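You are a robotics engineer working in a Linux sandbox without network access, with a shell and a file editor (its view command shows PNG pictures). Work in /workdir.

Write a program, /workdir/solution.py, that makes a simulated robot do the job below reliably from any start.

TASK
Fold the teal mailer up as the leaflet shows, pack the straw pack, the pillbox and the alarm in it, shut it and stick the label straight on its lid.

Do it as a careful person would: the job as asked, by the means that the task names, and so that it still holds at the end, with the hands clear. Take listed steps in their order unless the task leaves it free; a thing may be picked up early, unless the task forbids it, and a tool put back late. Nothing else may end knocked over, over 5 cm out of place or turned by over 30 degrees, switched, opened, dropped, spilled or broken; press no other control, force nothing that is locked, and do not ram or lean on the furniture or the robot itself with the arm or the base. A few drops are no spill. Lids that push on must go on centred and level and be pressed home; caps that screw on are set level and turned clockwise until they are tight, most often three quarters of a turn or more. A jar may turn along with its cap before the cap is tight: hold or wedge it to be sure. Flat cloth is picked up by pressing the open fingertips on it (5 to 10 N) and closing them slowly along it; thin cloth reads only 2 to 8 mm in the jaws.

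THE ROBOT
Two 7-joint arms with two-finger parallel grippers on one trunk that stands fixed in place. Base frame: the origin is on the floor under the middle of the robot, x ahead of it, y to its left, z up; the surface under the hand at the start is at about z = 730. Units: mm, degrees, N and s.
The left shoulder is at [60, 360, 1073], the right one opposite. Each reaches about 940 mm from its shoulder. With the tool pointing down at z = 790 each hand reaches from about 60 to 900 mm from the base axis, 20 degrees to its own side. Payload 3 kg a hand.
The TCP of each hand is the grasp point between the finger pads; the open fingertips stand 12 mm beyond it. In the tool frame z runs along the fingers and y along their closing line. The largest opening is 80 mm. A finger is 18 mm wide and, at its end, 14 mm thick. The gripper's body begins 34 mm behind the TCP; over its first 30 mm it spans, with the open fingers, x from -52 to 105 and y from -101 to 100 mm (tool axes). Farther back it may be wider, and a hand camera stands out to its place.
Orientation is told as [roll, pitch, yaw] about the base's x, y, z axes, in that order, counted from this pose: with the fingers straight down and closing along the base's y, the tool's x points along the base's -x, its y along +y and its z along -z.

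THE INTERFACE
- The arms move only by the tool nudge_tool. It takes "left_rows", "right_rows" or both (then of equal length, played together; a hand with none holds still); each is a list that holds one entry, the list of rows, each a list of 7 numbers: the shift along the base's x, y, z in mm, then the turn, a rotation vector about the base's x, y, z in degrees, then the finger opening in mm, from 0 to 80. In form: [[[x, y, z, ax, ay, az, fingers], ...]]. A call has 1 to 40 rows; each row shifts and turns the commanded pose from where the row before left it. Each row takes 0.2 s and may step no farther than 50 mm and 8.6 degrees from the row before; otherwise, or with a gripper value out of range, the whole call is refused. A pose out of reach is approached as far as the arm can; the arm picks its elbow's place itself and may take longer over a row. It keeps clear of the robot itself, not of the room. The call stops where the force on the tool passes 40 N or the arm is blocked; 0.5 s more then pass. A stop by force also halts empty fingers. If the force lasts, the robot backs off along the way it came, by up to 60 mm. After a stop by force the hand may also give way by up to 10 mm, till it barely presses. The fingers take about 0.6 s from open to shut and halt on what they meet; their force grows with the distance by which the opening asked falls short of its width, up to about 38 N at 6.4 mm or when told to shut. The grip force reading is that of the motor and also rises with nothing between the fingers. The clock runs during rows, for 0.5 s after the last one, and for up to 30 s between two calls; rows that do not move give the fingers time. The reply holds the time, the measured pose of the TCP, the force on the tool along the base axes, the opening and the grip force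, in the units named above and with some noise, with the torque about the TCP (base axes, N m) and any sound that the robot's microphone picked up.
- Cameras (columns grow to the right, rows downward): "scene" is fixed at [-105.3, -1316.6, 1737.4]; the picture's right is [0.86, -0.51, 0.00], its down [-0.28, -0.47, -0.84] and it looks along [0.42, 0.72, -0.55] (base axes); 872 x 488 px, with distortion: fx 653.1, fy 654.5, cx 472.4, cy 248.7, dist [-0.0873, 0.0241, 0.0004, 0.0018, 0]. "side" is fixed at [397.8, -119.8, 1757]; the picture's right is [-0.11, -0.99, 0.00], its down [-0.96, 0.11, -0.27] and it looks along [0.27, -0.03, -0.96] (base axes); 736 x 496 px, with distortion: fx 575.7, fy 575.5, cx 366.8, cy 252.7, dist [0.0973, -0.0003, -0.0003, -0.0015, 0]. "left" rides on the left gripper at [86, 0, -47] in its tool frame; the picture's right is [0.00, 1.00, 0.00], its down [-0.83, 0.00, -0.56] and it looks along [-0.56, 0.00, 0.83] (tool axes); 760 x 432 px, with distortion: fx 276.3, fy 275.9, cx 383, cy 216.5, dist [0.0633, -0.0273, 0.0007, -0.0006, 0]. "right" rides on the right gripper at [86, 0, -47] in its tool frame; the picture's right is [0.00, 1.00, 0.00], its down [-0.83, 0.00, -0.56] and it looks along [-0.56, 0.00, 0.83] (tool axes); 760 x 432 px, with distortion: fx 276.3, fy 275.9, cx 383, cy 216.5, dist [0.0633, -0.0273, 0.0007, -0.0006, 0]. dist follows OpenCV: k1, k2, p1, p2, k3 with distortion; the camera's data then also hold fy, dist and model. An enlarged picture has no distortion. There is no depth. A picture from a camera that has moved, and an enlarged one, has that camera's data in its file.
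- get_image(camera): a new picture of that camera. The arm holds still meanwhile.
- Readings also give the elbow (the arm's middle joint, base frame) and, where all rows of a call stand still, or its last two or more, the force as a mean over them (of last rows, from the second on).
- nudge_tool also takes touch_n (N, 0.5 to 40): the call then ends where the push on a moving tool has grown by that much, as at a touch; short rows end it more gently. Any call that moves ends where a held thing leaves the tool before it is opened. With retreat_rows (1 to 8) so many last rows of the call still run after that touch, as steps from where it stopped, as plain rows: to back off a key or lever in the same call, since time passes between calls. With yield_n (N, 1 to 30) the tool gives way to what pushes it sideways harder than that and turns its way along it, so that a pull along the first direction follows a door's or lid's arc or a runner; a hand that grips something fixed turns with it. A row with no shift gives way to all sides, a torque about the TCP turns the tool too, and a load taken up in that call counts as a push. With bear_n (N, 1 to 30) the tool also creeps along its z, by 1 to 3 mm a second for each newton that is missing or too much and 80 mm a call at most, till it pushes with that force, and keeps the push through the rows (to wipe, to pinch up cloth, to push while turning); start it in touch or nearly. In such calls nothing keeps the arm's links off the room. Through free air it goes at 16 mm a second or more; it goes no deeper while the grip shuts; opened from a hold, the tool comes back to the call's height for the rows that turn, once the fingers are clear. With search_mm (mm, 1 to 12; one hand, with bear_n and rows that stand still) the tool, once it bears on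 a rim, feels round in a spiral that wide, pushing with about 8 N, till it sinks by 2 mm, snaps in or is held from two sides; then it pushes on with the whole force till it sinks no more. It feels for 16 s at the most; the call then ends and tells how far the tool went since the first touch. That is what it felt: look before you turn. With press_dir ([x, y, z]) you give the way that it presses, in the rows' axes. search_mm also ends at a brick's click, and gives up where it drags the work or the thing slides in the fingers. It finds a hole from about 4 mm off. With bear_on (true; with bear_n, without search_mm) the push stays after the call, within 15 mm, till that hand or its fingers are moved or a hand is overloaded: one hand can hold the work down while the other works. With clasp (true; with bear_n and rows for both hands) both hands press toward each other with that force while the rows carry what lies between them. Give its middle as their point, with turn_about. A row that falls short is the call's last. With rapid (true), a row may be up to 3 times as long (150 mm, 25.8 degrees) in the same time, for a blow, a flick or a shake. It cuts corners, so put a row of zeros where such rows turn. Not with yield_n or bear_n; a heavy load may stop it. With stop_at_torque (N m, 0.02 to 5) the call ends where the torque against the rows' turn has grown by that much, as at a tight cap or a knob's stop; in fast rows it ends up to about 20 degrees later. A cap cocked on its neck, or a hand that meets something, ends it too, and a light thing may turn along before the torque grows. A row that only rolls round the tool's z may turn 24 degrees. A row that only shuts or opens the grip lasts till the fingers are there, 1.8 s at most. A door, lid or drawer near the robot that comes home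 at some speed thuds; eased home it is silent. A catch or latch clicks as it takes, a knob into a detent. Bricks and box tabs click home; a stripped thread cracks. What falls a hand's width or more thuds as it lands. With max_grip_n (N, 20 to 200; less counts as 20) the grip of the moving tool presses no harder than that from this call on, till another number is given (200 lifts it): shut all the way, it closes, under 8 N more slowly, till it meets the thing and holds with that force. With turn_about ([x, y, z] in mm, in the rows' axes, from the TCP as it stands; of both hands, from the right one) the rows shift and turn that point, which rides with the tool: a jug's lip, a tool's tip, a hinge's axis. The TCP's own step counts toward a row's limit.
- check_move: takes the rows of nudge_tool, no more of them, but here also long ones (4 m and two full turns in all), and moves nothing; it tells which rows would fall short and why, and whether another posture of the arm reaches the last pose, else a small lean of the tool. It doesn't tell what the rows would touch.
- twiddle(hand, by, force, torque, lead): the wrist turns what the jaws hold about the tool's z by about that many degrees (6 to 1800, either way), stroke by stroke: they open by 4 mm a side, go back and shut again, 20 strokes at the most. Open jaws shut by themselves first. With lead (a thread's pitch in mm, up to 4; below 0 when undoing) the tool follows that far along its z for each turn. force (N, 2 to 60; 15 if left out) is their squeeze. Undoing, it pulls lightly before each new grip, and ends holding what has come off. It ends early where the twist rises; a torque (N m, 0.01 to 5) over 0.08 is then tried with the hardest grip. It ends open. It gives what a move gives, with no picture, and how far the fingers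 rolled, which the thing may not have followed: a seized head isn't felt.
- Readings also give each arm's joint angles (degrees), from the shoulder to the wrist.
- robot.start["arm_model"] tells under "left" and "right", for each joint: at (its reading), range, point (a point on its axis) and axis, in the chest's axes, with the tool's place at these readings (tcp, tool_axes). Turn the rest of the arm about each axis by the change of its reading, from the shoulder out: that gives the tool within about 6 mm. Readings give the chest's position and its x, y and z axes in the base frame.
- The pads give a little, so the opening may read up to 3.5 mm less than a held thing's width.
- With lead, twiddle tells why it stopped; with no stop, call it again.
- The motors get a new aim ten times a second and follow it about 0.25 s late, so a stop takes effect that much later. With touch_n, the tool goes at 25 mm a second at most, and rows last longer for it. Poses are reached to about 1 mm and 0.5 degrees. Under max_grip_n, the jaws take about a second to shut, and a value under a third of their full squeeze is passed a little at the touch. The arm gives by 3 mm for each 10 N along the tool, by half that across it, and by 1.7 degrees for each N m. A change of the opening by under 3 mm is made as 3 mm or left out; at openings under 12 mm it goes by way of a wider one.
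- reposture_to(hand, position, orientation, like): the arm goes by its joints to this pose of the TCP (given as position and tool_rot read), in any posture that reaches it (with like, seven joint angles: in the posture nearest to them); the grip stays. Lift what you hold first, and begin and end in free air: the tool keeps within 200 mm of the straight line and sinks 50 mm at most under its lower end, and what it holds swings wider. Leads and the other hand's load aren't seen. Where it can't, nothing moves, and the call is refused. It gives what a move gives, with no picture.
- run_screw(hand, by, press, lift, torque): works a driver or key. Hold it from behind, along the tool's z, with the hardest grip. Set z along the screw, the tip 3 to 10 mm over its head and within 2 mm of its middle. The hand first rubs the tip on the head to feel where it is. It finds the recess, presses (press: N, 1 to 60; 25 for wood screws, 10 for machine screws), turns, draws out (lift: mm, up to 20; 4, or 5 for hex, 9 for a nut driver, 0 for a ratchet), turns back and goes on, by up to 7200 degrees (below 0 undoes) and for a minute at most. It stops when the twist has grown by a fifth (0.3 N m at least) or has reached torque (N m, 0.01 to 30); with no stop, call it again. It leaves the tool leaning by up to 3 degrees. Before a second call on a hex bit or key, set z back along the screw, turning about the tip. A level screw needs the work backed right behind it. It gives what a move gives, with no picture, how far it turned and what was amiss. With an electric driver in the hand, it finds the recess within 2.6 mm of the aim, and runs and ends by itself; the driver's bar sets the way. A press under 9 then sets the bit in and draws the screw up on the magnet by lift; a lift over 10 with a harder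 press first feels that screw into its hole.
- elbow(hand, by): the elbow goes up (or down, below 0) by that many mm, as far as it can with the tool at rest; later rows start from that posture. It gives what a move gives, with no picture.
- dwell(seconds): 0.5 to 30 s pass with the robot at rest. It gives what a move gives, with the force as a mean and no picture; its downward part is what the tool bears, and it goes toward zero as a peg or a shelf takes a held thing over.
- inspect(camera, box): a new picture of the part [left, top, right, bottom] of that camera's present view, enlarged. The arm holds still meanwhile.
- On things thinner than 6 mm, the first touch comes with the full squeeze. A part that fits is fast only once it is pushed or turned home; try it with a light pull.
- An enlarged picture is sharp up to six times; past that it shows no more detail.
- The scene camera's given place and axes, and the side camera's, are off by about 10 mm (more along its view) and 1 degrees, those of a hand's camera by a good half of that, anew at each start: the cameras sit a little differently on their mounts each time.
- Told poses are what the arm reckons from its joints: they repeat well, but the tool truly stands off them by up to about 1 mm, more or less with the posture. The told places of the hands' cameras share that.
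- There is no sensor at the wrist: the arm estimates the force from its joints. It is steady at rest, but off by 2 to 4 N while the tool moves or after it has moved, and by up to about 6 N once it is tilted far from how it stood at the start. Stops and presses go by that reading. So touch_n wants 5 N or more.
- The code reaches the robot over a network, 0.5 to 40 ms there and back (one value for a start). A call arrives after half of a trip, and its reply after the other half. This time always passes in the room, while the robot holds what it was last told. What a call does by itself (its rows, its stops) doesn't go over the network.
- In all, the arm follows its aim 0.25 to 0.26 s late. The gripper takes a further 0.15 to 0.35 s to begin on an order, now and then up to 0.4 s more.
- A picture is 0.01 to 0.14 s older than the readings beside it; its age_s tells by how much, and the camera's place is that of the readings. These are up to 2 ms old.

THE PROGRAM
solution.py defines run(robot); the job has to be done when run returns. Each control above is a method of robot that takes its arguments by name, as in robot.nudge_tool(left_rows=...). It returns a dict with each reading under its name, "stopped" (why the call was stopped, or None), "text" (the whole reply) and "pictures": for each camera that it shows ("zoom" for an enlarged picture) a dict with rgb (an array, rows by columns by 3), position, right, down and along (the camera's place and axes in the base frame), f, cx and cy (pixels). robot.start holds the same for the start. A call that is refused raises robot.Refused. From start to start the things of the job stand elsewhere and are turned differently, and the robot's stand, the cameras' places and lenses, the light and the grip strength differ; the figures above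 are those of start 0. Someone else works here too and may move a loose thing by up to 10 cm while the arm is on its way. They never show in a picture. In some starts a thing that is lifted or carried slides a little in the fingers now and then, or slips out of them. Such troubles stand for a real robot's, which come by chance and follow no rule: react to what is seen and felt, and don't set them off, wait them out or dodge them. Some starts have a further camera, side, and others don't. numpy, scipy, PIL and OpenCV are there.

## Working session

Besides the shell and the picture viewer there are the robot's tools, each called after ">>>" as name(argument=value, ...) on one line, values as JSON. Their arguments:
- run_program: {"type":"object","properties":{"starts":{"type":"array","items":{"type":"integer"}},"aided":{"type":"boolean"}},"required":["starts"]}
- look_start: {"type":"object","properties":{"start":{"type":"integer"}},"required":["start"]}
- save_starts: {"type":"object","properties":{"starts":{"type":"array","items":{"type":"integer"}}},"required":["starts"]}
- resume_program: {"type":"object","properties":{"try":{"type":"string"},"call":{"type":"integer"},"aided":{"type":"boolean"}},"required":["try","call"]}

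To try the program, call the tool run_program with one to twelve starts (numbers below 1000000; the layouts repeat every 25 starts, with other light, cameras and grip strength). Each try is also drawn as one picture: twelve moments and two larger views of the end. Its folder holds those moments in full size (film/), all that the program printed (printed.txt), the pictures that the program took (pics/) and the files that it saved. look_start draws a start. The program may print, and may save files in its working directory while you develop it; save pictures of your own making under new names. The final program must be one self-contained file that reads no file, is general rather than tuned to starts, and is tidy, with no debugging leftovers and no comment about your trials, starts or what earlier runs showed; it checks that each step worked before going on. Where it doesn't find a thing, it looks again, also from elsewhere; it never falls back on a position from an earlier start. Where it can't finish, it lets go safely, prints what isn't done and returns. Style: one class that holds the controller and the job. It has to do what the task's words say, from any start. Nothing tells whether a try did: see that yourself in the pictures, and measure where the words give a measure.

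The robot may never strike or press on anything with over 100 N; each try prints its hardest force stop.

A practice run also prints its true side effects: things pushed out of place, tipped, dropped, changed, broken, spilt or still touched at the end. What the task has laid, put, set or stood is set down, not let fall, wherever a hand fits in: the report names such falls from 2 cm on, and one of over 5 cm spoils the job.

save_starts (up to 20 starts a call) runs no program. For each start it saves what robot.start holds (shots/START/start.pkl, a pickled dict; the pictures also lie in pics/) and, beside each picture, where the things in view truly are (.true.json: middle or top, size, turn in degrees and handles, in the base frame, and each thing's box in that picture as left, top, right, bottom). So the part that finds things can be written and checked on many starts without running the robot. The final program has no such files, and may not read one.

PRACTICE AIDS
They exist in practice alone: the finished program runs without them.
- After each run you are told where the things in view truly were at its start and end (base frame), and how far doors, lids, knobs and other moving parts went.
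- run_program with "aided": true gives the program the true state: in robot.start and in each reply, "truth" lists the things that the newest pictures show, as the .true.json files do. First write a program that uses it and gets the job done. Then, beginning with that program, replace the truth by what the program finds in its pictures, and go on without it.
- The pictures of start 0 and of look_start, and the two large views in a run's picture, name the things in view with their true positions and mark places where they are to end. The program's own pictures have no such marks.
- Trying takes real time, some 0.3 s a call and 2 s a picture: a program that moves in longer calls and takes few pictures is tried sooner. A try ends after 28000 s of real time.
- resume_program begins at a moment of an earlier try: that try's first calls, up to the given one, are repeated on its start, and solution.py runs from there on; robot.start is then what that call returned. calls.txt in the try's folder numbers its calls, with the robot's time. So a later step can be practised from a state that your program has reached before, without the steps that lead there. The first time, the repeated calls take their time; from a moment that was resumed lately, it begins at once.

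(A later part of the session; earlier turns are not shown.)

>>> run_program(starts=[100,101,102,103,104,105,110,112,114,116,120,122], aided=true)

```text
start 100: the program ran to its end; ended at 15 s after 18 calls; force stops 0; side effects: none; picture: runs/061_start100/film.png
truly, at the start (base frame, mm): teal mailer middle [615.0, -197.0, 731.0], turned -50.0 degrees; straw pack middle [654.0, 167.0, 738.0], turned -102.0 degrees; teal mailer inside top [618.0, -195.0, 733.0], turned -50.0 degrees; pillbox middle [544.0, 79.0, 738.0], turned -176.0 degrees; alarm middle [730.0, 230.0, 737.0], turned -99.0 degrees; label middle [617.0, -499.0, 805.0], turned -97.0 degrees; teal mailer left lid wing middle [674.0, -11.0, 731.0], turned to 0.0 degrees (shut 90.0, open 0.0); teal mailer left back ear middle [606.0, -59.0, 731.0], turned to 0.0 degrees (shut 90.0, open 0.0); teal mailer left inner wall middle [491.0, -48.0, 731.0], turned to -0.0 degrees (shut 90.0, open 0.0); teal mailer left wall top middle [513.0, -74.0, 731.0], turned to -0.0 degrees (shut 90.0, open 0.0); teal mailer right front ear middle [624.0, -336.0, 731.0], turned to -0.0 degrees (shut 90.0, open 0.0); teal mailer front wall middle [552.0, -250.0, 731.0], turned to 0.0 degrees (shut 90.0, open 0.0); teal mailer left outer wall middle [535.0, -101.0, 731.0], turned to -0.0 degrees (shut 90.0, open 0.0); label feeder middle [660.0, -505.0, 767.0], turned -97.0 degrees; teal mailer right outer wall middle [695.0, -293.0, 731.0], turned to -0.0 degrees (shut 90.0, open 0.0); teal mailer right wall top middle [717.0, -320.0, 731.0], turned to -0.0 degrees (shut 90.0, open 0.0)
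truly, at the end (base frame, mm): teal mailer middle [615.0, -197.0, 731.0], turned -50.0 degrees; straw pack middle [654.0, 167.0, 738.0], turned -102.0 degrees; teal mailer inside top [618.0, -195.0, 733.0], turned -50.0 degrees; pillbox middle [544.0, 79.0, 738.0], turned -176.0 degrees; alarm middle [730.0, 230.0, 737.0], turned -99.0 degrees; label middle [617.0, -499.0, 805.0], turned -97.0 degrees; label feeder middle [660.0, -505.0, 767.0], turned -97.0 degrees; teal mailer right front ear middle [624.0, -336.0, 731.0], turned to -0.0 degrees (shut 90.0, open 0.0); teal mailer right inner wall middle [739.0, -346.0, 731.0], turned to -0.0 degrees (shut 90.0, open 0.0); teal mailer right wall top middle [717.0, -320.0, 731.0], turned to -0.0 degrees (shut 90.0, open 0.0); teal mailer left lid wing middle [674.0, -11.0, 731.0], turned to 0.0 degrees (shut 90.0, open 0.0); teal mailer right outer wall middle [695.0, -293.0, 731.0], turned to -0.0 degrees (shut 90.0, open 0.0); teal mailer front wall middle [552.0, -250.0, 731.0], turned to 0.0 degrees (shut 90.0, open 0.0); teal mailer tuck flap middle [801.0, -42.0, 731.0], turned to -0.0 degrees (shut 90.0, open 0.0); teal mailer left back ear middle [606.0, -59.0, 731.0], turned to 0.0 degrees (shut 90.0, open 0.0); teal mailer lid middle [741.0, -92.0, 731.0], turned to -0.0 degrees (shut 90.0, open 0.0)
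truly, parts that move: teal mailer left lid wing turns from 90 (shut) to 0 (open) degrees: 0 at the start, 0 to 0 on the way, 0 at the end; teal mailer left back ear turns from 90 (shut) to 0 (open) degrees: 0 at the start, 0 to 0 on the way, 0 at the end; teal mailer left inner wall turns from 90 (shut) to 0 (open) degrees: -0 at the start, -0 to -0 on the way, -0 at the end; teal mailer left wall top turns from 90 (shut) to 0 (open) degrees: -0 at the start, -0 to -0 on the way, -0 at the end; teal mailer right front ear turns from 90 (shut) to 0 (open) degrees: -0 at the start, -0 to -0 on the way, -0 at the end; teal mailer front wall turns from 90 (shut) to 0 (open) degrees: 0 at the start, 0 to 0 on the way, 0 at the end; teal mailer left outer wall turns from 90 (shut) to 0 (open) degrees: -0 at the start, -0 to -0 on the way, -0 at the end; teal mailer right outer wall turns from 90 (shut) to 0 (open) degrees: -0 at the start, -0 to -0 on the way, -0 at the end
1798115448.3546882 1798115482.3805573

start 101: the program ran to its end; ended at 16 s after 18 calls; force stops 0; side effects: none; picture: runs/061_start101/film.png
truly, at the start (base frame, mm): teal mailer middle [587.0, 11.0, 731.0], turned -77.0 degrees; straw pack middle [718.0, 434.0, 738.0], turned -97.0 degrees; teal mailer inside top [591.0, 12.0, 733.0], turned -77.0 degrees; pillbox middle [807.0, 318.0, 738.0], turned 124.0 degrees; alarm middle [572.0, 371.0, 737.0], turned -153.0 degrees; label middle [725.0, -372.0, 805.0], turned -102.0 degrees; teal mailer right front ear middle [532.0, -116.0, 731.0], turned to -0.0 degrees (shut 90.0, open 0.0); teal mailer right outer wall middle [614.0, -111.0, 731.0], turned to -0.0 degrees (shut 90.0, open 0.0); teal mailer right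 wall top middle [622.0, -145.0, 731.0], turned to -0.0 degrees (shut 90.0, open 0.0); teal mailer front wall middle [506.0, -7.0, 731.0], turned to 0.0 degrees (shut 90.0, open 0.0); teal mailer right inner wall middle [629.0, -178.0, 731.0], turned to -0.0 degrees (shut 90.0, open 0.0); teal mailer right back ear middle [691.0, -80.0, 731.0], turned to 0.0 degrees (shut 90.0, open 0.0); teal mailer left inner wall middle [544.0, 200.0, 731.0], turned to -0.0 degrees (shut 90.0, open 0.0); teal mailer back wall middle [668.0, 30.0, 731.0], turned to -0.0 degrees (shut 90.0, open 0.0); teal mailer left wall top middle [552.0, 167.0, 731.0], turned to -0.0 degrees (shut 90.0, open 0.0); teal mailer left front ear middle [483.0, 103.0, 731.0], turned to -0.0 degrees (shut 90.0, open 0.0)
truly, at the end (base frame, mm): teal mailer middle [587.0, 11.0, 731.0], turned -77.0 degrees; straw pack middle [718.0, 434.0, 738.0], turned -97.0 degrees; teal mailer inside top [591.0, 12.0, 733.0], turned -77.0 degrees; pillbox middle [807.0, 318.0, 738.0], turned 124.0 degrees; alarm middle [572.0, 371.0, 737.0], turned -153.0 degrees; label middle [725.0, -372.0, 805.0], turned -102.0 degrees; label feeder middle [767.0, -381.0, 767.0], turned -102.0 degrees; teal mailer left inner wall middle [544.0, 200.0, 731.0], turned to -0.0 degrees (shut 90.0, open 0.0); teal mailer left wall top middle [552.0, 167.0, 731.0], turned to -0.0 degrees (shut 90.0, open 0.0); teal mailer right inner wall middle [629.0, -178.0, 731.0], turned to -0.0 degrees (shut 90.0, open 0.0); teal mailer left outer wall middle [559.0, 133.0, 731.0], turned to -0.0 degrees (shut 90.0, open 0.0); teal mailer left back ear middle [642.0, 139.0, 731.0], turned to 0.0 degrees (shut 90.0, open 0.0); teal mailer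 right wall top middle [622.0, -145.0, 731.0], turned to -0.0 degrees (shut 90.0, open 0.0); teal mailer left lid wing middle [724.0, 150.0, 731.0], turned to 0.0 degrees (shut 90.0, open 0.0); teal mailer left front ear middle [483.0, 103.0, 731.0], turned to -0.0 degrees (shut 90.0, open 0.0); teal mailer right outer wall middle [614.0, -111.0, 731.0], turned to -0.0 degrees (shut 90.0, open 0.0)
truly, parts that move: teal mailer right front ear turns from 90 (shut) to 0 (open) degrees: -0 at the start, -0 to -0 on the way, -0 at the end; teal mailer right outer wall turns from 90 (shut) to 0 (open) degrees: -0 at the start, -0 to -0 on the way, -0 at the end; teal mailer right wall top turns from 90 (shut) to 0 (open) degrees: -0 at the start, -0 to -0 on the way, -0 at the end; teal mailer front wall turns from 90 (shut) to 0 (open) degrees: 0 at the start, 0 to 0 on the way, 0 at the end; teal mailer right inner wall turns from 90 (shut) to 0 (open) degrees: -0 at the start, -0 to -0 on the way, -0 at the end; teal mailer right back ear turns from 90 (shut) to 0 (open) degrees: 0 at the start, 0 to 0 on the way, 0 at the end; teal mailer left inner wall turns from 90 (shut) to 0 (open) degrees: -0 at the start, -0 to -0 on the way, -0 at the end; teal mailer back wall turns from 90 (shut) to 0 (open) degrees: -0 at the start, -0 to -0 on the way, -0 at the end
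1798115494.665439 1798115526.0064235

start 102: the program ran to its end; ended at 15 s after 18 calls; force stops 0; side effects: none; picture: runs/061_start102/film.png
truly, at the start (base frame, mm): teal mailer middle [550.0, -129.0, 731.0], turned -91.0 degrees; straw pack middle [551.0, 356.0, 738.0], turned 20.0 degrees; teal mailer inside top [554.0, -129.0, 733.0], turned -91.0 degrees; pillbox middle [744.0, 181.0, 738.0], turned -162.0 degrees; alarm middle [861.0, 8.0, 737.0], turned 115.0 degrees; label middle [613.0, -456.0, 805.0], turned -78.0 degrees; teal mailer right front ear middle [468.0, -241.0, 731.0], turned to -0.0 degrees (shut 90.0, open 0.0); teal mailer right outer wall middle [549.0, -254.0, 731.0], turned to -0.0 degrees (shut 90.0, open 0.0); teal mailer right wall top middle [549.0, -289.0, 731.0], turned to -0.0 degrees (shut 90.0, open 0.0); teal mailer right inner wall middle [549.0, -323.0, 731.0], turned to -0.0 degrees (shut 90.0, open 0.0); teal mailer front wall middle [468.0, -129.0, 731.0], turned to 0.0 degrees (shut 90.0, open 0.0); teal mailer right back ear middle [631.0, -243.0, 731.0], turned to 0.0 degrees (shut 90.0, open 0.0); teal mailer back wall middle [634.0, -130.0, 731.0], turned to -0.0 degrees (shut 90.0, open 0.0); teal mailer left inner wall middle [552.0, 64.0, 731.0], turned to -0.0 degrees (shut 90.0, open 0.0); label feeder middle [655.0, -447.0, 767.0], turned -78.0 degrees; teal mailer right lid wing middle [714.0, -236.0, 731.0], turned to 0.0 degrees (shut 90.0, open 0.0)
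truly, at the end (base frame, mm): teal mailer middle [550.0, -129.0, 731.0], turned -91.0 degrees; straw pack middle [551.0, 356.0, 738.0], turned 20.0 degrees; teal mailer inside top [554.0, -129.0, 733.0], turned -91.0 degrees; pillbox middle [744.0, 181.0, 738.0], turned -162.0 degrees; alarm middle [861.0, 8.0, 737.0], turned 115.0 degrees; label middle [613.0, -456.0, 805.0], turned -78.0 degrees; teal mailer left lid wing middle [716.0, -26.0, 731.0], turned to 0.0 degrees (shut 90.0, open 0.0); label feeder middle [655.0, -447.0, 767.0], turned -78.0 degrees; teal mailer left back ear middle [633.0, -18.0, 731.0], turned to 0.0 degrees (shut 90.0, open 0.0); teal mailer lid middle [715.0, -131.0, 731.0], turned to -0.0 degrees (shut 90.0, open 0.0); teal mailer tuck flap middle [793.0, -131.0, 731.0], turned to -0.0 degrees (shut 90.0, open 0.0); teal mailer right inner wall middle [549.0, -323.0, 731.0], turned to -0.0 degrees (shut 90.0, open 0.0); teal mailer back wall middle [634.0, -130.0, 731.0], turned to -0.0 degrees (shut 90.0, open 0.0); teal mailer right wall top middle [549.0, -289.0, 731.0], turned to -0.0 degrees (shut 90.0, open 0.0); teal mailer left outer wall middle [552.0, -4.0, 731.0], turned to -0.0 degrees (shut 90.0, open 0.0); teal mailer left wall top middle [552.0, 31.0, 731.0], turned to -0.0 degrees (shut 90.0, open 0.0)
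truly, parts that move: teal mailer right front ear turns from 90 (shut) to 0 (open) degrees: -0 at the start, -0 to -0 on the way, -0 at the end; teal mailer right outer wall turns from 90 (shut) to 0 (open) degrees: -0 at the start, -0 to -0 on the way, -0 at the end; teal mailer right wall top turns from 90 (shut) to 0 (open) degrees: -0 at the start, -0 to -0 on the way, -0 at the end; teal mailer right inner wall turns from 90 (shut) to 0 (open) degrees: -0 at the start, -0 to -0 on the way, -0 at the end; teal mailer front wall turns from 90 (shut) to 0 (open) degrees: 0 at the start, 0 to 0 on the way, 0 at the end; teal mailer right back ear turns from 90 (shut) to 0 (open) degrees: 0 at the start, 0 to 0 on the way, 0 at the end; teal mailer back wall turns from 90 (shut) to 0 (open) degrees: -0 at the start, -0 to -0 on the way, -0 at the end; teal mailer left inner wall turns from 90 (shut) to 0 (open) degrees: -0 at the start, -0 to -0 on the way, -0 at the end
1798115493.232987 1798115522.4853423

start 103: the program ran to its end; ended at 16 s after 18 calls; force stops 0; side effects: none; picture: runs/061_start103/film.png
truly, at the start (base frame, mm): teal mailer middle [505.0, 33.0, 731.0], turned -71.0 degrees; straw pack middle [687.0, 451.0, 738.0], turned -169.0 degrees; teal mailer inside top [508.0, 34.0, 733.0], turned -71.0 degrees; pillbox middle [558.0, 292.0, 738.0], turned -87.0 degrees; alarm middle [725.0, 298.0, 737.0], turned 0.0 degrees; label middle [669.0, -275.0, 805.0], turned -93.0 degrees; teal mailer right outer wall middle [546.0, -85.0, 731.0], turned to -0.0 degrees (shut 90.0, open 0.0); teal mailer right wall top middle [557.0, -118.0, 731.0], turned to -0.0 degrees (shut 90.0, open 0.0); teal mailer right front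 ear middle [465.0, -100.0, 731.0], turned to -0.0 degrees (shut 90.0, open 0.0); teal mailer right inner wall middle [569.0, -150.0, 731.0], turned to -0.0 degrees (shut 90.0, open 0.0); teal mailer right back ear middle [619.0, -46.0, 731.0], turned to 0.0 degrees (shut 90.0, open 0.0); teal mailer front wall middle [427.0, 6.0, 731.0], turned to 0.0 degrees (shut 90.0, open 0.0); teal mailer back wall middle [583.0, 60.0, 731.0], turned to -0.0 degrees (shut 90.0, open 0.0); teal mailer left inner wall middle [441.0, 216.0, 731.0], turned to -0.0 degrees (shut 90.0, open 0.0); teal mailer right lid wing middle [694.0, -12.0, 731.0], turned to 0.0 degrees (shut 90.0, open 0.0); teal mailer left wall top middle [452.0, 184.0, 731.0], turned to -0.0 degrees (shut 90.0, open 0.0)
truly, at the end (base frame, mm): teal mailer middle [505.0, 33.0, 731.0], turned -71.0 degrees; straw pack middle [687.0, 451.0, 738.0], turned -169.0 degrees; teal mailer inside top [508.0, 34.0, 733.0], turned -71.0 degrees; pillbox middle [558.0, 292.0, 738.0], turned -87.0 degrees; alarm middle [725.0, 298.0, 737.0], turned 0.0 degrees; label middle [669.0, -275.0, 805.0], turned -93.0 degrees; label feeder middle [712.0, -277.0, 767.0], turned -93.0 degrees; teal mailer left lid wing middle [625.0, 186.0, 731.0], turned to 0.0 degrees (shut 90.0, open 0.0); teal mailer right inner wall middle [569.0, -150.0, 731.0], turned to -0.0 degrees (shut 90.0, open 0.0); teal mailer tuck flap middle [733.0, 113.0, 731.0], turned to -0.0 degrees (shut 90.0, open 0.0); teal mailer right wall top middle [557.0, -118.0, 731.0], turned to -0.0 degrees (shut 90.0, open 0.0); teal mailer lid middle [660.0, 87.0, 731.0], turned to -0.0 degrees (shut 90.0, open 0.0); teal mailer right outer wall middle [546.0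, -85.0, 731.0], turned to -0.0 degrees (shut 90.0, open 0.0); teal mailer left back ear middle [545.0, 166.0, 731.0], turned to 0.0 degrees (shut 90.0, open 0.0); teal mailer right back ear middle [619.0, -46.0, 731.0], turned to 0.0 degrees (shut 90.0, open 0.0); teal mailer right front ear middle [465.0, -100.0, 731.0], turned to -0.0 degrees (shut 90.0, open 0.0)
truly, parts that move: teal mailer right outer wall turns from 90 (shut) to 0 (open) degrees: -0 at the start, -0 to -0 on the way, -0 at the end; teal mailer right wall top turns from 90 (shut) to 0 (open) degrees: -0 at the start, -0 to -0 on the way, -0 at the end; teal mailer right front ear turns from 90 (shut) to 0 (open) degrees: -0 at the start, -0 to -0 on the way, -0 at the end; teal mailer right inner wall turns from 90 (shut) to 0 (open) degrees: -0 at the start, -0 to -0 on the way, -0 at the end; teal mailer right back ear turns from 90 (shut) to 0 (open) degrees: 0 at the start, 0 to 0 on the way, 0 at the end; teal mailer front wall turns from 90 (shut) to 0 (open) degrees: 0 at the start, 0 to 0 on the way, 0 at the end; teal mailer back wall turns from 90 (shut) to 0 (open) degrees: -0 at the start, -0 to -0 on the way, -0 at the end; teal mailer left inner wall turns from 90 (shut) to 0 (open) degrees: -0 at the start, -0 to -0 on the way, -0 at the end
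1798115448.1515396 1798115485.135803

start 104: the program ran to its end; ended at 15 s after 18 calls; force stops 0; side effects: none; picture: runs/061_start104/film.png
truly, at the start (base frame, mm): teal mailer middle [434.0, -172.0, 731.0], turned -78.0 degrees; straw pack middle [606.0, 267.0, 738.0], turned 71.0 degrees; teal mailer inside top [438.0, -171.0, 733.0], turned -78.0 degrees; pillbox middle [662.0, 127.0, 738.0], turned 164.0 degrees; alarm middle [513.0, 139.0, 737.0], turned 169.0 degrees; label middle [605.0, -410.0, 805.0], turned -98.0 degrees; teal mailer right outer wall middle [460.0, -294.0, 731.0], turned to -0.0 degrees (shut 90.0, open 0.0); teal mailer right back ear middle [537.0, -265.0, 731.0], turned to 0.0 degrees (shut 90.0, open 0.0); teal mailer right wall top middle [467.0, -328.0, 731.0], turned to -0.0 degrees (shut 90.0, open 0.0); teal mailer back wall middle [515.0, -154.0, 731.0], turned to -0.0 degrees (shut 90.0, open 0.0); teal mailer right inner wall middle [474.0, -361.0, 731.0], turned to -0.0 degrees (shut 90.0, open 0.0); teal mailer right front ear middle [377.0, -299.0, 731.0], turned to -0.0 degrees (shut 90.0, open 0.0); teal mailer right lid wing middle [616.0, -240.0, 731.0], turned to 0.0 degrees (shut 90.0, open 0.0); teal mailer front wall middle [353.0, -189.0, 731.0], turned to 0.0 degrees (shut 90.0, open 0.0); teal mailer lid middle [595.0, -138.0, 731.0], turned to -0.0 degrees (shut 90.0, open 0.0); label feeder middle [648.0, -416.0, 767.0], turned -98.0 degrees
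truly, at the end (base frame, mm): teal mailer middle [434.0, -172.0, 731.0], turned -78.0 degrees; straw pack middle [606.0, 267.0, 738.0], turned 71.0 degrees; teal mailer inside top [438.0, -171.0, 733.0], turned -78.0 degrees; pillbox middle [662.0, 127.0, 738.0], turned 164.0 degrees; alarm middle [513.0, 139.0, 737.0], turned 169.0 degrees; label middle [605.0, -410.0, 805.0], turned -98.0 degrees; label feeder middle [648.0, -416.0, 767.0], turned -98.0 degrees; teal mailer right inner wall middle [474.0, -361.0, 731.0], turned to -0.0 degrees (shut 90.0, open 0.0); teal mailer right wall top middle [467.0, -328.0, 731.0], turned to -0.0 degrees (shut 90.0, open 0.0); teal mailer right back ear middle [537.0, -265.0, 731.0], turned to 0.0 degrees (shut 90.0, open 0.0); teal mailer left inner wall middle [394.0, 18.0, 731.0], turned to -0.0 degrees (shut 90.0, open 0.0); teal mailer right outer wall middle [460.0, -294.0, 731.0], turned to -0.0 degrees (shut 90.0, open 0.0); teal mailer left lid wing middle [573.0, -35.0, 731.0], turned to 0.0 degrees (shut 90.0, open 0.0); teal mailer left back ear middle [490.0, -45.0, 731.0], turned to 0.0 degrees (shut 90.0, open 0.0); teal mailer left wall top middle [401.0, -15.0, 731.0], turned to -0.0 degrees (shut 90.0, open 0.0); teal mailer right lid wing middle [616.0, -240.0, 731.0], turned to 0.0 degrees (shut 90.0, open 0.0)
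truly, parts that move: teal mailer right outer wall turns from 90 (shut) to 0 (open) degrees: -0 at the start, -0 to -0 on the way, -0 at the end; teal mailer right back ear turns from 90 (shut) to 0 (open) degrees: 0 at the start, 0 to 0 on the way, 0 at the end; teal mailer right wall top turns from 90 (shut) to 0 (open) degrees: -0 at the start, -0 to -0 on the way, -0 at the end; teal mailer back wall turns from 90 (shut) to 0 (open) degrees: -0 at the start, -0 to -0 on the way, -0 at the end; teal mailer right inner wall turns from 90 (shut) to 0 (open) degrees: -0 at the start, -0 to -0 on the way, -0 at the end; teal mailer right front ear turns from 90 (shut) to 0 (open) degrees: -0 at the start, -0 to -0 on the way, -0 at the end; teal mailer right lid wing turns from 90 (shut) to 0 (open) degrees: 0 at the start, 0 to 0 on the way, 0 at the end; teal mailer front wall turns from 90 (shut) to 0 (open) degrees: 0 at the start, 0 to 0 on the way, 0 at the end
1798115490.2137194 1798115521.3823438

start 105: the program ran to its end; ended at 17 s after 18 calls; force stops 0; side effects: none; picture: runs/061_start105/film.png
truly, at the start (base frame, mm): teal mailer middle [583.0, 80.0, 731.0], turned -106.0 degrees; straw pack middle [879.0, 338.0, 738.0], turned -15.0 degrees; teal mailer inside top [587.0, 79.0, 733.0], turned -106.0 degrees; pillbox middle [749.0, 490.0, 738.0], turned -140.0 degrees; alarm middle [636.0, 408.0, 737.0], turned 0.0 degrees; label middle [660.0, -339.0, 805.0], turned -106.0 degrees; teal mailer right front ear middle [474.0, -7.0, 731.0], turned to -0.0 degrees (shut 90.0, open 0.0); teal mailer right wall top middle [540.0, -74.0, 731.0], turned to -0.0 degrees (shut 90.0, open 0.0); teal mailer right inner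 wall middle [531.0, -107.0, 731.0], turned to -0.0 degrees (shut 90.0, open 0.0); teal mailer right outer wall middle [549.0, -41.0, 731.0], turned to -0.0 degrees (shut 90.0, open 0.0); teal mailer left front ear middle [534.0, 210.0, 731.0], turned to -0.0 degrees (shut 90.0, open 0.0); teal mailer front wall middle [503.0, 102.0, 731.0], turned to 0.0 degrees (shut 90.0, open 0.0); teal mailer left inner wall middle [635.0, 267.0, 731.0], turned to -0.0 degrees (shut 90.0, open 0.0); teal mailer left wall top middle [626.0, 234.0, 731.0], turned to -0.0 degrees (shut 90.0, open 0.0); teal mailer right back ear middle [631.0, -50.0, 731.0], turned to 0.0 degrees (shut 90.0, open 0.0); teal mailer left outer wall middle [616.0, 200.0, 731.0], turned to -0.0 degrees (shut 90.0, open 0.0)
truly, at the end (base frame, mm): teal mailer middle [583.0, 80.0, 731.0], turned -106.0 degrees; straw pack middle [879.0, 338.0, 738.0], turned -15.0 degrees; teal mailer inside top [587.0, 79.0, 733.0], turned -106.0 degrees; pillbox middle [749.0, 490.0, 738.0], turned -140.0 degrees; alarm middle [636.0, 408.0, 737.0], turned 0.0 degrees; label middle [660.0, -339.0, 805.0], turned -106.0 degrees; label feeder middle [702.0, -351.0, 767.0], turned -106.0 degrees; teal mailer left inner wall middle [635.0, 267.0, 731.0], turned to -0.0 degrees (shut 90.0, open 0.0); teal mailer left wall top middle [626.0, 234.0, 731.0], turned to -0.0 degrees (shut 90.0, open 0.0); teal mailer left outer wall middle [616.0, 200.0, 731.0], turned to -0.0 degrees (shut 90.0, open 0.0); teal mailer left front ear middle [534.0, 210.0, 731.0], turned to -0.0 degrees (shut 90.0, open 0.0); teal mailer left back ear middle [692.0, 166.0, 731.0], turned to 0.0 degrees (shut 90.0, open 0.0); teal mailer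 right inner wall middle [531.0, -107.0, 731.0], turned to -0.0 degrees (shut 90.0, open 0.0); teal mailer right wall top middle [540.0, -74.0, 731.0], turned to -0.0 degrees (shut 90.0, open 0.0); teal mailer right back ear middle [631.0, -50.0, 731.0], turned to 0.0 degrees (shut 90.0, open 0.0); teal mailer right lid wing middle [713.0, -65.0, 731.0], turned to 0.0 degrees (shut 90.0, open 0.0)
truly, parts that move: teal mailer right front ear turns from 90 (shut) to 0 (open) degrees: -0 at the start, -0 to -0 on the way, -0 at the end; teal mailer right wall top turns from 90 (shut) to 0 (open) degrees: -0 at the start, -0 to -0 on the way, -0 at the end; teal mailer right inner wall turns from 90 (shut) to 0 (open) degrees: -0 at the start, -0 to -0 on the way, -0 at the end; teal mailer right outer wall turns from 90 (shut) to 0 (open) degrees: -0 at the start, -0 to -0 on the way, -0 at the end; teal mailer left front ear turns from 90 (shut) to 0 (open) degrees: -0 at the start, -0 to -0 on the way, -0 at the end; teal mailer front wall turns from 90 (shut) to 0 (open) degrees: 0 at the start, 0 to 0 on the way, 0 at the end; teal mailer left inner wall turns from 90 (shut) to 0 (open) degrees: -0 at the start, -0 to -0 on the way, -0 at the end; teal mailer left wall top turns from 90 (shut) to 0 (open) degrees: -0 at the start, -0 to -0 on the way, -0 at the end
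1798115446.6220546 1798115482.3262036

start 110: the program ran to its end; ended at 15 s after 18 calls; force stops 0; side effects: none; picture: runs/061_start110/film.png
truly, at the start (base frame, mm): teal mailer middle [584.0, 60.0, 731.0], turned 38.0 degrees; straw pack middle [685.0, 277.0, 738.0], turned 12.0 degrees; teal mailer inside top [581.0, 63.0, 733.0], turned 38.0 degrees; pillbox middle [901.0, 338.0, 738.0], turned 41.0 degrees; alarm middle [520.0, 407.0, 737.0], turned 91.0 degrees; label middle [815.0, -351.0, 805.0], turned -69.0 degrees; teal mailer left wall top middle [458.0, -40.0, 731.0], turned to -0.0 degrees (shut 90.0, open 0.0); teal mailer left outer wall middle [486.0, -18.0, 731.0], turned to -0.0 degrees (shut 90.0, open 0.0); teal mailer left inner wall middle [432.0, -61.0, 731.0], turned to -0.0 degrees (shut 90.0, open 0.0); teal mailer left front ear middle [546.0, -74.0, 731.0], turned to -0.0 degrees (shut 90.0, open 0.0); teal mailer left back ear middle [445.0, 54.0, 731.0], turned to 0.0 degrees (shut 90.0, open 0.0); teal mailer tuck flap middle [433.0, 249.0, 731.0], turned to -0.0 degrees (shut 90.0, open 0.0); teal mailer front wall middle [635.0, -5.0, 731.0], turned to 0.0 degrees (shut 90.0, open 0.0); teal mailer right lid wing middle [564.0, 254.0, 731.0], turned to 0.0 degrees (shut 90.0, open 0.0); teal mailer back wall middle [532.0, 125.0, 731.0], turned to -0.0 degrees (shut 90.0, open 0.0); teal mailer lid middle [481.0, 189.0, 731.0], turned to -0.0 degrees (shut 90.0, open 0.0)
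truly, at the end (base frame, mm): teal mailer middle [584.0, 60.0, 731.0], turned 38.0 degrees; straw pack middle [685.0, 277.0, 738.0], turned 12.0 degrees; teal mailer inside top [581.0, 63.0, 733.0], turned 38.0 degrees; pillbox middle [901.0, 338.0, 738.0], turned 41.0 degrees; alarm middle [520.0, 407.0, 737.0], turned 91.0 degrees; label middle [815.0, -351.0, 805.0], turned -69.0 degrees; label feeder middle [855.0, -335.0, 767.0], turned -69.0 degrees; teal mailer right lid wing middle [564.0, 254.0, 731.0], turned to 0.0 degrees (shut 90.0, open 0.0); teal mailer tuck flap middle [433.0, 249.0, 731.0], turned to -0.0 degrees (shut 90.0, open 0.0); teal mailer lid middle [481.0, 189.0, 731.0], turned to -0.0 degrees (shut 90.0, open 0.0); teal mailer right back ear middle [621.0, 194.0, 731.0], turned to 0.0 degrees (shut 90.0, open 0.0); teal mailer back wall middle [532.0, 125.0, 731.0], turned to -0.0 degrees (shut 90.0, open 0.0); teal mailer left lid wing middle [399.0, 123.0, 731.0], turned to 0.0 degrees (shut 90.0, open 0.0); teal mailer right wall top middle [709.0, 159.0, 731.0], turned to -0.0 degrees (shut 90.0, open 0.0); teal mailer right inner wall middle [735.0, 180.0, 731.0], turned to -0.0 degrees (shut 90.0, open 0.0); teal mailer right outer wall middle [681.0, 137.0, 731.0], turned to -0.0 degrees (shut 90.0, open 0.0)
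truly, parts that move: teal mailer left wall top turns from 90 (shut) to 0 (open) degrees: -0 at the start, -0 to -0 on the way, -0 at the end; teal mailer left outer wall turns from 90 (shut) to 0 (open) degrees: -0 at the start, -0 to -0 on the way, -0 at the end; teal mailer left inner wall turns from 90 (shut) to 0 (open) degrees: -0 at the start, -0 to -0 on the way, -0 at the end; teal mailer left front ear turns from 90 (shut) to 0 (open) degrees: -0 at the start, -0 to -0 on the way, -0 at the end; teal mailer left back ear turns from 90 (shut) to 0 (open) degrees: 0 at the start, 0 to 0 on the way, 0 at the end; teal mailer tuck flap turns from 90 (shut) to 0 (open) degrees: -0 at the start, -0 to -0 on the way, -0 at the end; teal mailer front wall turns from 90 (shut) to 0 (open) degrees: 0 at the start, 0 to 0 on the way, 0 at the end; teal mailer right lid wing turns from 90 (shut) to 0 (open) degrees: 0 at the start, 0 to 0 on the way, 0 at the end
1798115447.8976998 1798115481.9063833

start 112: the program ran to its end; ended at 16 s after 18 calls; force stops 0; side effects: none; picture: runs/061_start112/film.png
truly, at the start (base frame, mm): teal mailer middle [661.0, -107.0, 731.0], turned 47.0 degrees; straw pack middle [502.0, 226.0, 738.0], turned 155.0 degrees; teal mailer inside top [658.0, -104.0, 733.0], turned 47.0 degrees; pillbox middle [757.0, 207.0, 738.0], turned 23.0 degrees; alarm middle [618.0, 281.0, 737.0], turned 10.0 degrees; label middle [573.0, -445.0, 805.0], turned -95.0 degrees; label feeder middle [616.0, -449.0, 767.0], turned -95.0 degrees; teal mailer left front ear middle [644.0, -245.0, 731.0], turned to -0.0 degrees (shut 90.0, open 0.0); teal mailer left inner wall middle [529.0, -248.0, 731.0], turned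 to -0.0 degrees (shut 90.0, open 0.0); teal mailer left wall top middle [552.0, -224.0, 731.0], turned to -0.0 degrees (shut 90.0, open 0.0); teal mailer left outer wall middle [575.0, -198.0, 731.0], turned to -0.0 degrees (shut 90.0, open 0.0); teal mailer front wall middle [721.0, -163.0, 731.0], turned to 0.0 degrees (shut 90.0, open 0.0); teal mailer left back ear middle [524.0, -133.0, 731.0], turned to 0.0 degrees (shut 90.0, open 0.0); teal mailer back wall middle [600.0, -50.0, 731.0], turned to -0.0 degrees (shut 90.0, open 0.0); teal mailer left lid wing middle [469.0, -71.0, 731.0], turned to 0.0 degrees (shut 90.0, open 0.0); teal mailer right front ear middle [797.0, -80.0, 731.0], turned to -0.0 degrees (shut 90.0, open 0.0)
truly, at the end (base frame, mm): teal mailer middle [661.0, -107.0, 731.0], turned 47.0 degrees; straw pack middle [502.0, 226.0, 738.0], turned 155.0 degrees; teal mailer inside top [658.0, -104.0, 733.0], turned 47.0 degrees; pillbox middle [757.0, 207.0, 738.0], turned 23.0 degrees; alarm middle [618.0, 281.0, 737.0], turned 10.0 degrees; label middle [573.0, -445.0, 805.0], turned -95.0 degrees; label feeder middle [616.0, -449.0, 767.0], turned -95.0 degrees; teal mailer right lid wing middle [612.0, 82.0, 731.0], turned to 0.0 degrees (shut 90.0, open 0.0); teal mailer left inner wall middle [529.0, -248.0, 731.0], turned to -0.0 degrees (shut 90.0, open 0.0); teal mailer left wall top middle [552.0, -224.0, 731.0], turned to -0.0 degrees (shut 90.0, open 0.0); teal mailer left front ear middle [644.0, -245.0, 731.0], turned to -0.0 degrees (shut 90.0, open 0.0); teal mailer right back ear middle [678.0, 31.0, 731.0], turned to 0.0 degrees (shut 90.0, open 0.0); teal mailer tuck flap middle [484.0, 58.0, 731.0], turned to -0.0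 degrees (shut 90.0, open 0.0); teal mailer left outer wall middle [575.0, -198.0, 731.0], turned to -0.0 degrees (shut 90.0, open 0.0); teal mailer lid middle [541.0, 5.0, 731.0], turned to -0.0 degrees (shut 90.0, open 0.0); teal mailer right inner wall middle [793.0, 35.0, 731.0], turned to -0.0 degrees (shut 90.0, open 0.0)
truly, parts that move: teal mailer left front ear turns from 90 (shut) to 0 (open) degrees: -0 at the start, -0 to -0 on the way, -0 at the end; teal mailer left inner wall turns from 90 (shut) to 0 (open) degrees: -0 at the start, -0 to -0 on the way, -0 at the end; teal mailer left wall top turns from 90 (shut) to 0 (open) degrees: -0 at the start, -0 to -0 on the way, -0 at the end; teal mailer left outer wall turns from 90 (shut) to 0 (open) degrees: -0 at the start, -0 to -0 on the way, -0 at the end; teal mailer front wall turns from 90 (shut) to 0 (open) degrees: 0 at the start, 0 to 0 on the way, 0 at the end; teal mailer left back ear turns from 90 (shut) to 0 (open) degrees: 0 at the start, 0 to 0 on the way, 0 at the end; teal mailer back wall turns from 90 (shut) to 0 (open) degrees: -0 at the start, -0 to -0 on the way, -0 at the end; teal mailer left lid wing turns from 90 (shut) to 0 (open) degrees: 0 at the start, 0 to 0 on the way, 0 at the end
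1798115499.082987 1798115527.4624171

start 114: the program ran to its end; ended at 15 s after 18 calls; force stops 0; side effects: none; picture: runs/061_start114/film.png
truly, at the start (base frame, mm): teal mailer middle [599.0, -141.0, 731.0], turned -115.0 degrees; straw pack middle [626.0, 282.0, 738.0], turned -100.0 degrees; teal mailer inside top [602.0, -143.0, 733.0], turned -115.0 degrees; pillbox middle [787.0, 292.0, 738.0], turned -89.0 degrees; alarm middle [536.0, 232.0, 737.0], turned -85.0 degrees; label middle [841.0, -440.0, 805.0], turned -112.0 degrees; teal mailer right back ear middle [624.0, -278.0, 731.0], turned to 0.0 degrees (shut 90.0, open 0.0); teal mailer right outer wall middle [545.0, -254.0, 731.0], turned to -0.0 degrees (shut 90.0, open 0.0); teal mailer back wall middle [674.0, -177.0, 731.0], turned to -0.0 degrees (shut 90.0, open 0.0); teal mailer right wall top middle [530.0, -285.0, 731.0], turned to -0.0 degrees (shut 90.0, open 0.0); teal mailer right lid wing middle [702.0, -306.0, 731.0], turned to 0.0 degrees (shut 90.0, open 0.0); teal mailer right inner wall middle [516.0, -316.0, 731.0], turned to -0.0 degrees (shut 90.0, open 0.0); teal mailer lid middle [747.0, -211.0, 731.0], turned to -0.0 degrees (shut 90.0, open 0.0); teal mailer right front ear middle [477.0, -208.0, 731.0], turned to -0.0 degrees (shut 90.0, open 0.0); teal mailer front wall middle [524.0, -106.0, 731.0], turned to 0.0 degrees (shut 90.0, open 0.0); teal mailer left back ear middle [721.0, -74.0, 731.0], turned to 0.0 degrees (shut 90.0, open 0.0)
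truly, at the end (base frame, mm): teal mailer middle [599.0, -141.0, 731.0], turned -115.0 degrees; straw pack middle [626.0, 282.0, 738.0], turned -100.0 degrees; teal mailer inside top [602.0, -143.0, 733.0], turned -115.0 degrees; pillbox middle [787.0, 292.0, 738.0], turned -89.0 degrees; alarm middle [536.0, 232.0, 737.0], turned -85.0 degrees; label middle [841.0, -440.0, 805.0], turned -112.0 degrees; teal mailer right lid wing middle [702.0, -306.0, 731.0], turned to 0.0 degrees (shut 90.0, open 0.0); label feeder middle [880.0, -456.0, 767.0], turned -112.0 degrees; teal mailer right back ear middle [624.0, -278.0, 731.0], turned to 0.0 degrees (shut 90.0, open 0.0); teal mailer right inner wall middle [516.0, -316.0, 731.0], turned to -0.0 degrees (shut 90.0, open 0.0); teal mailer left front ear middle [573.0, -4.0, 731.0], turned to -0.0 degrees (shut 90.0, open 0.0); teal mailer tuck flap middle [818.0, -245.0, 731.0], turned to -0.0 degrees (shut 90.0, open 0.0); teal mailer right wall top middle [530.0, -285.0, 731.0], turned to -0.0 degrees (shut 90.0, open 0.0); teal mailer lid middle [747.0, -211.0, 731.0], turned to -0.0 degrees (shut 90.0, open 0.0); teal mailer left inner wall middle [682.0, 34.0, 731.0], turned to -0.0 degrees (shut 90.0, open 0.0); teal mailer right outer wall middle [545.0, -254.0, 731.0], turned to -0.0 degrees (shut 90.0, open 0.0)
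truly, parts that move: teal mailer right back ear turns from 90 (shut) to 0 (open) degrees: 0 at the start, 0 to 0 on the way, 0 at the end; teal mailer right outer wall turns from 90 (shut) to 0 (open) degrees: -0 at the start, -0 to -0 on the way, -0 at the end; teal mailer back wall turns from 90 (shut) to 0 (open) degrees: -0 at the start, -0 to -0 on the way, -0 at the end; teal mailer right wall top turns from 90 (shut) to 0 (open) degrees: -0 at the start, -0 to -0 on the way, -0 at the end; teal mailer right lid wing turns from 90 (shut) to 0 (open) degrees: 0 at the start, 0 to 0 on the way, 0 at the end; teal mailer right inner wall turns from 90 (shut) to 0 (open) degrees: -0 at the start, -0 to -0 on the way, -0 at the end; teal mailer lid turns from 90 (shut) to 0 (open) degrees: -0 at the start, -0 to -0 on the way, -0 at the end; teal mailer right front ear turns from 90 (shut) to 0 (open) degrees: -0 at the start, -0 to -0 on the way, -0 at the end
1798115392.251004 1798115428.7857637

start 116: the program ran to its end; ended at 16 s after 18 calls; force stops 0; side effects: none; picture: runs/061_start116/film.png
truly, at the start (base frame, mm): teal mailer middle [387.0, 33.0, 731.0], turned -81.0 degrees; straw pack middle [494.0, 496.0, 738.0], turned -2.0 degrees; teal mailer inside top [391.0, 34.0, 733.0], turned -81.0 degrees; pillbox middle [432.0, 360.0, 738.0], turned 139.0 degrees; alarm middle [468.0, 258.0, 737.0], turned 141.0 degrees; label middle [467.0, -302.0, 805.0], turned -119.0 degrees; teal mailer right back ear middle [485.0, -65.0, 731.0], turned to 0.0 degrees (shut 90.0, open 0.0); teal mailer right lid wing middle [566.0, -45.0, 731.0], turned to 0.0 degrees (shut 90.0, open 0.0); teal mailer right outer wall middle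 [406.0, -90.0, 731.0], turned to -0.0 degrees (shut 90.0, open 0.0); teal mailer back wall middle [469.0, 46.0, 731.0], turned to -0.0 degrees (shut 90.0, open 0.0); teal mailer right wall top middle [412.0, -125.0, 731.0], turned to -0.0 degrees (shut 90.0, open 0.0); teal mailer right inner wall middle [417.0, -158.0, 731.0], turned to -0.0 degrees (shut 90.0, open 0.0); teal mailer lid middle [549.0, 59.0, 731.0], turned to -0.0 degrees (shut 90.0, open 0.0); teal mailer right front ear middle [324.0, -91.0, 731.0], turned to -0.0 degrees (shut 90.0, open 0.0); teal mailer tuck flap middle [626.0, 71.0, 731.0], turned to -0.0 degrees (shut 90.0, open 0.0); teal mailer front wall middle [305.0, 20.0, 731.0], turned to 0.0 degrees (shut 90.0, open 0.0)
truly, at the end (base frame, mm): teal mailer middle [387.0, 33.0, 731.0], turned -81.0 degrees; straw pack middle [494.0, 496.0, 738.0], turned -2.0 degrees; teal mailer inside top [391.0, 34.0, 733.0], turned -81.0 degrees; pillbox middle [432.0, 360.0, 738.0], turned 139.0 degrees; alarm middle [468.0, 258.0, 737.0], turned 141.0 degrees; label middle [467.0, -302.0, 805.0], turned -119.0 degrees; label feeder middle [505.0, -323.0, 767.0], turned -119.0 degrees; teal mailer left back ear middle [450.0, 157.0, 731.0], turned to 0.0 degrees (shut 90.0, open 0.0); teal mailer left lid wing middle [533.0, 163.0, 731.0], turned to 0.0 degrees (shut 90.0, open 0.0); teal mailer left inner wall middle [356.0, 224.0, 731.0], turned to -0.0 degrees (shut 90.0, open 0.0); teal mailer left wall top middle [362.0, 191.0, 731.0], turned to -0.0 degrees (shut 90.0, open 0.0); teal mailer left outer wall middle [367.0, 157.0, 731.0], turned to -0.0 degrees (shut 90.0, open 0.0); teal mailer right inner wall middle [417.0, -158.0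, 731.0], turned to -0.0 degrees (shut 90.0, open 0.0); teal mailer right wall top middle [412.0, -125.0, 731.0], turned to -0.0 degrees (shut 90.0, open 0.0); teal mailer back wall middle [469.0, 46.0, 731.0], turned to -0.0 degrees (shut 90.0, open 0.0); teal mailer lid middle [549.0, 59.0, 731.0], turned to -0.0 degrees (shut 90.0, open 0.0)
truly, parts that move: teal mailer right back ear turns from 90 (shut) to 0 (open) degrees: 0 at the start, 0 to 0 on the way, 0 at the end; teal mailer right lid wing turns from 90 (shut) to 0 (open) degrees: 0 at the start, 0 to 0 on the way, 0 at the end; teal mailer right outer wall turns from 90 (shut) to 0 (open) degrees: -0 at the start, -0 to -0 on the way, -0 at the end; teal mailer back wall turns from 90 (shut) to 0 (open) degrees: -0 at the start, -0 to -0 on the way, -0 at the end; teal mailer right wall top turns from 90 (shut) to 0 (open) degrees: -0 at the start, -0 to -0 on the way, -0 at the end; teal mailer right inner wall turns from 90 (shut) to 0 (open) degrees: -0 at the start, -0 to -0 on the way, -0 at the end; teal mailer lid turns from 90 (shut) to 0 (open) degrees: -0 at the start, -0 to -0 on the way, -0 at the end; teal mailer right front ear turns from 90 (shut) to 0 (open) degrees: -0 at the start, -0 to -0 on the way, -0 at the end
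1798115392.4188619 1798115431.912649

start 120: the program ran to its end; ended at 14 s after 18 calls; force stops 0; side effects: none; picture: runs/061_start120/film.png
truly, at the start (base frame, mm): teal mailer middle [516.0, -14.0, 731.0], turned 7.0 degrees; straw pack middle [721.0, 231.0, 738.0], turned 122.0 degrees; teal mailer inside top [515.0, -10.0, 733.0], turned 7.0 degrees; pillbox middle [632.0, 370.0, 738.0], turned 141.0 degrees; alarm middle [486.0, 324.0, 737.0], turned 81.0 degrees; label middle [599.0, -314.0, 805.0], turned -87.0 degrees; teal mailer front wall middle [526.0, -96.0, 731.0], turned to 0.0 degrees (shut 90.0, open 0.0); teal mailer right front ear middle [637.0, -81.0, 731.0], turned to -0.0 degrees (shut 90.0, open 0.0); teal mailer right outer wall middle [640.0, 2.0, 731.0], turned to -0.0 degrees (shut 90.0, open 0.0); teal mailer right wall top middle [674.0, 6.0, 731.0], turned to -0.0 degrees (shut 90.0, open 0.0); teal mailer left front ear middle [414.0, -109.0, 731.0], turned to -0.0 degrees (shut 90.0, open 0.0); teal mailer tuck flap middle [485.0, 227.0, 731.0], turned to -0.0 degrees (shut 90.0, open 0.0); teal mailer back wall middle [505.0, 69.0, 731.0], turned to -0.0 degrees (shut 90.0, open 0.0); teal mailer right inner wall middle [708.0, 10.0, 731.0], turned to -0.0 degrees (shut 90.0, open 0.0); teal mailer right back ear middle [617.0, 81.0, 731.0], turned to 0.0 degrees (shut 90.0, open 0.0); teal mailer left outer wall middle [392.0, -29.0, 731.0], turned to -0.0 degrees (shut 90.0, open 0.0)
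truly, at the end (base frame, mm): teal mailer middle [516.0, -14.0, 731.0], turned 7.0 degrees; straw pack middle [721.0, 231.0, 738.0], turned 122.0 degrees; teal mailer inside top [515.0, -10.0, 733.0], turned 7.0 degrees; pillbox middle [632.0, 370.0, 738.0], turned 141.0 degrees; alarm middle [486.0, 324.0, 737.0], turned 81.0 degrees; label middle [599.0, -314.0, 805.0], turned -87.0 degrees; label feeder middle [642.0, -312.0, 767.0], turned -87.0 degrees; teal mailer tuck flap middle [485.0, 227.0, 731.0], turned to -0.0 degrees (shut 90.0, open 0.0); teal mailer lid middle [495.0, 149.0, 731.0], turned to -0.0 degrees (shut 90.0, open 0.0); teal mailer right lid wing middle [599.0, 162.0, 731.0], turned to 0.0 degrees (shut 90.0, open 0.0); teal mailer left lid wing middle [391.0, 136.0, 731.0], turned to 0.0 degrees (shut 90.0, open 0.0); teal mailer front wall middle [526.0, -96.0, 731.0], turned to 0.0 degrees (shut 90.0, open 0.0); teal mailer back wall middle [505.0, 69.0, 731.0], turned to -0.0 degrees (shut 90.0, open 0.0); teal mailer right front ear middle [637.0, -81.0, 731.0], turned to -0.0 degrees (shut 90.0, open 0.0); teal mailer left front ear middle [414.0, -109.0, 731.0], turned to -0.0 degrees (shut 90.0, open 0.0); teal mailer right back ear middle [617.0, 81.0, 731.0], turned to 0.0 degrees (shut 90.0, open 0.0)
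truly, parts that move: teal mailer front wall turns from 90 (shut) to 0 (open) degrees: 0 at the start, 0 to 0 on the way, 0 at the end; teal mailer right front ear turns from 90 (shut) to 0 (open) degrees: -0 at the start, -0 to -0 on the way, -0 at the end; teal mailer right outer wall turns from 90 (shut) to 0 (open) degrees: -0 at the start, -0 to -0 on the way, -0 at the end; teal mailer right wall top turns from 90 (shut) to 0 (open) degrees: -0 at the start, -0 to -0 on the way, -0 at the end; teal mailer left front ear turns from 90 (shut) to 0 (open) degrees: -0 at the start, -0 to -0 on the way, -0 at the end; teal mailer tuck flap turns from 90 (shut) to 0 (open) degrees: -0 at the start, -0 to -0 on the way, -0 at the end; teal mailer back wall turns from 90 (shut) to 0 (open) degrees: -0 at the start, -0 to -0 on the way, -0 at the end; teal mailer right inner wall turns from 90 (shut) to 0 (open) degrees: -0 at the start, -0 to -0 on the way, -0 at the end
1798115390.9982214 1798115427.4600344

start 122: the program ran to its end; ended at 18 s after 18 calls; force stops 0; side effects: none; picture: runs/061_start122/film.png
truly, at the start (base frame, mm): teal mailer middle [668.0, -165.0, 731.0], turned 165.0 degrees; straw pack middle [562.0, 284.0, 738.0], turned -33.0 degrees; teal mailer inside top [667.0, -169.0, 733.0], turned 165.0 degrees; pillbox middle [700.0, 108.0, 738.0], turned 149.0 degrees; alarm middle [581.0, 102.0, 737.0], turned -9.0 degrees; label middle [590.0, -566.0, 805.0], turned -78.0 degrees; teal mailer right front ear middle [581.0, -57.0, 731.0], turned to -0.0 degrees (shut 90.0, open 0.0); teal mailer lid middle [624.0, -324.0, 731.0], turned to -0.0 degrees (shut 90.0, open 0.0); teal mailer tuck flap middle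 [603.0, -399.0, 731.0], turned to -0.0 degrees (shut 90.0, open 0.0); teal mailer right lid wing middle [523.0, -296.0, 731.0], turned to 0.0 degrees (shut 90.0, open 0.0); teal mailer back wall middle [646.0, -246.0, 731.0], turned to -0.0 degrees (shut 90.0, open 0.0); teal mailer left lid wing middle [725.0, -352.0, 731.0], turned to 0.0 degrees (shut 90.0, open 0.0); teal mailer right back ear middle [538.0, -214.0, 731.0], turned to 0.0 degrees (shut 90.0, open 0.0); teal mailer front wall middle [690.0, -86.0, 731.0], turned to 0.0 degrees (shut 90.0, open 0.0); teal mailer right wall top middle [514.0, -123.0, 731.0], turned to -0.0 degrees (shut 90.0, open 0.0); teal mailer right inner wall middle [481.0, -114.0, 731.0], turned to -0.0 degrees (shut 90.0, open 0.0)
truly, at the end (base frame, mm): teal mailer middle [668.0, -165.0, 731.0], turned 165.0 degrees; straw pack middle [562.0, 284.0, 738.0], turned -33.0 degrees; teal mailer inside top [667.0, -169.0, 733.0], turned 165.0 degrees; pillbox middle [700.0, 108.0, 738.0], turned 149.0 degrees; alarm middle [581.0, 102.0, 737.0], turned -9.0 degrees; label middle [590.0, -566.0, 805.0], turned -78.0 degrees; label feeder middle [632.0, -557.0, 767.0], turned -78.0 degrees; teal mailer right front ear middle [581.0, -57.0, 731.0], turned to -0.0 degrees (shut 90.0, open 0.0); teal mailer tuck flap middle [603.0, -399.0, 731.0], turned to -0.0 degrees (shut 90.0, open 0.0); teal mailer front wall middle [690.0, -86.0, 731.0], turned to 0.0 degrees (shut 90.0, open 0.0); teal mailer right wall top middle [514.0, -123.0, 731.0], turned to -0.0 degrees (shut 90.0, open 0.0); teal mailer right outer wall middle [548.0, -132.0, 731.0], turned to -0.0 degrees (shut 90.0, open 0.0); teal mailer right inner wall middle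 [481.0, -114.0, 731.0], turned to -0.0 degrees (shut 90.0, open 0.0); teal mailer lid middle [624.0, -324.0, 731.0], turned to -0.0 degrees (shut 90.0, open 0.0); teal mailer right lid wing middle [523.0, -296.0, 731.0], turned to 0.0 degrees (shut 90.0, open 0.0); teal mailer left lid wing middle [725.0, -352.0, 731.0], turned to 0.0 degrees (shut 90.0, open 0.0)
truly, parts that move: teal mailer right front ear turns from 90 (shut) to 0 (open) degrees: -0 at the start, -0 to -0 on the way, -0 at the end; teal mailer lid turns from 90 (shut) to 0 (open) degrees: -0 at the start, -0 to -0 on the way, -0 at the end; teal mailer tuck flap turns from 90 (shut) to 0 (open) degrees: -0 at the start, -0 to -0 on the way, -0 at the end; teal mailer right lid wing turns from 90 (shut) to 0 (open) degrees: 0 at the start, 0 to 0 on the way, 0 at the end; teal mailer back wall turns from 90 (shut) to 0 (open) degrees: -0 at the start, -0 to -0 on the way, -0 at the end; teal mailer left lid wing turns from 90 (shut) to 0 (open) degrees: 0 at the start, 0 to 0 on the way, 0 at the end; teal mailer right back ear turns from 90 (shut) to 0 (open) degrees: 0 at the start, 0 to 0 on the way, 0 at the end; teal mailer front wall turns from 90 (shut) to 0 (open) degrees: 0 at the start, 0 to 0 on the way, 0 at the end
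1798115390.8975906 1798115429.4458718
```

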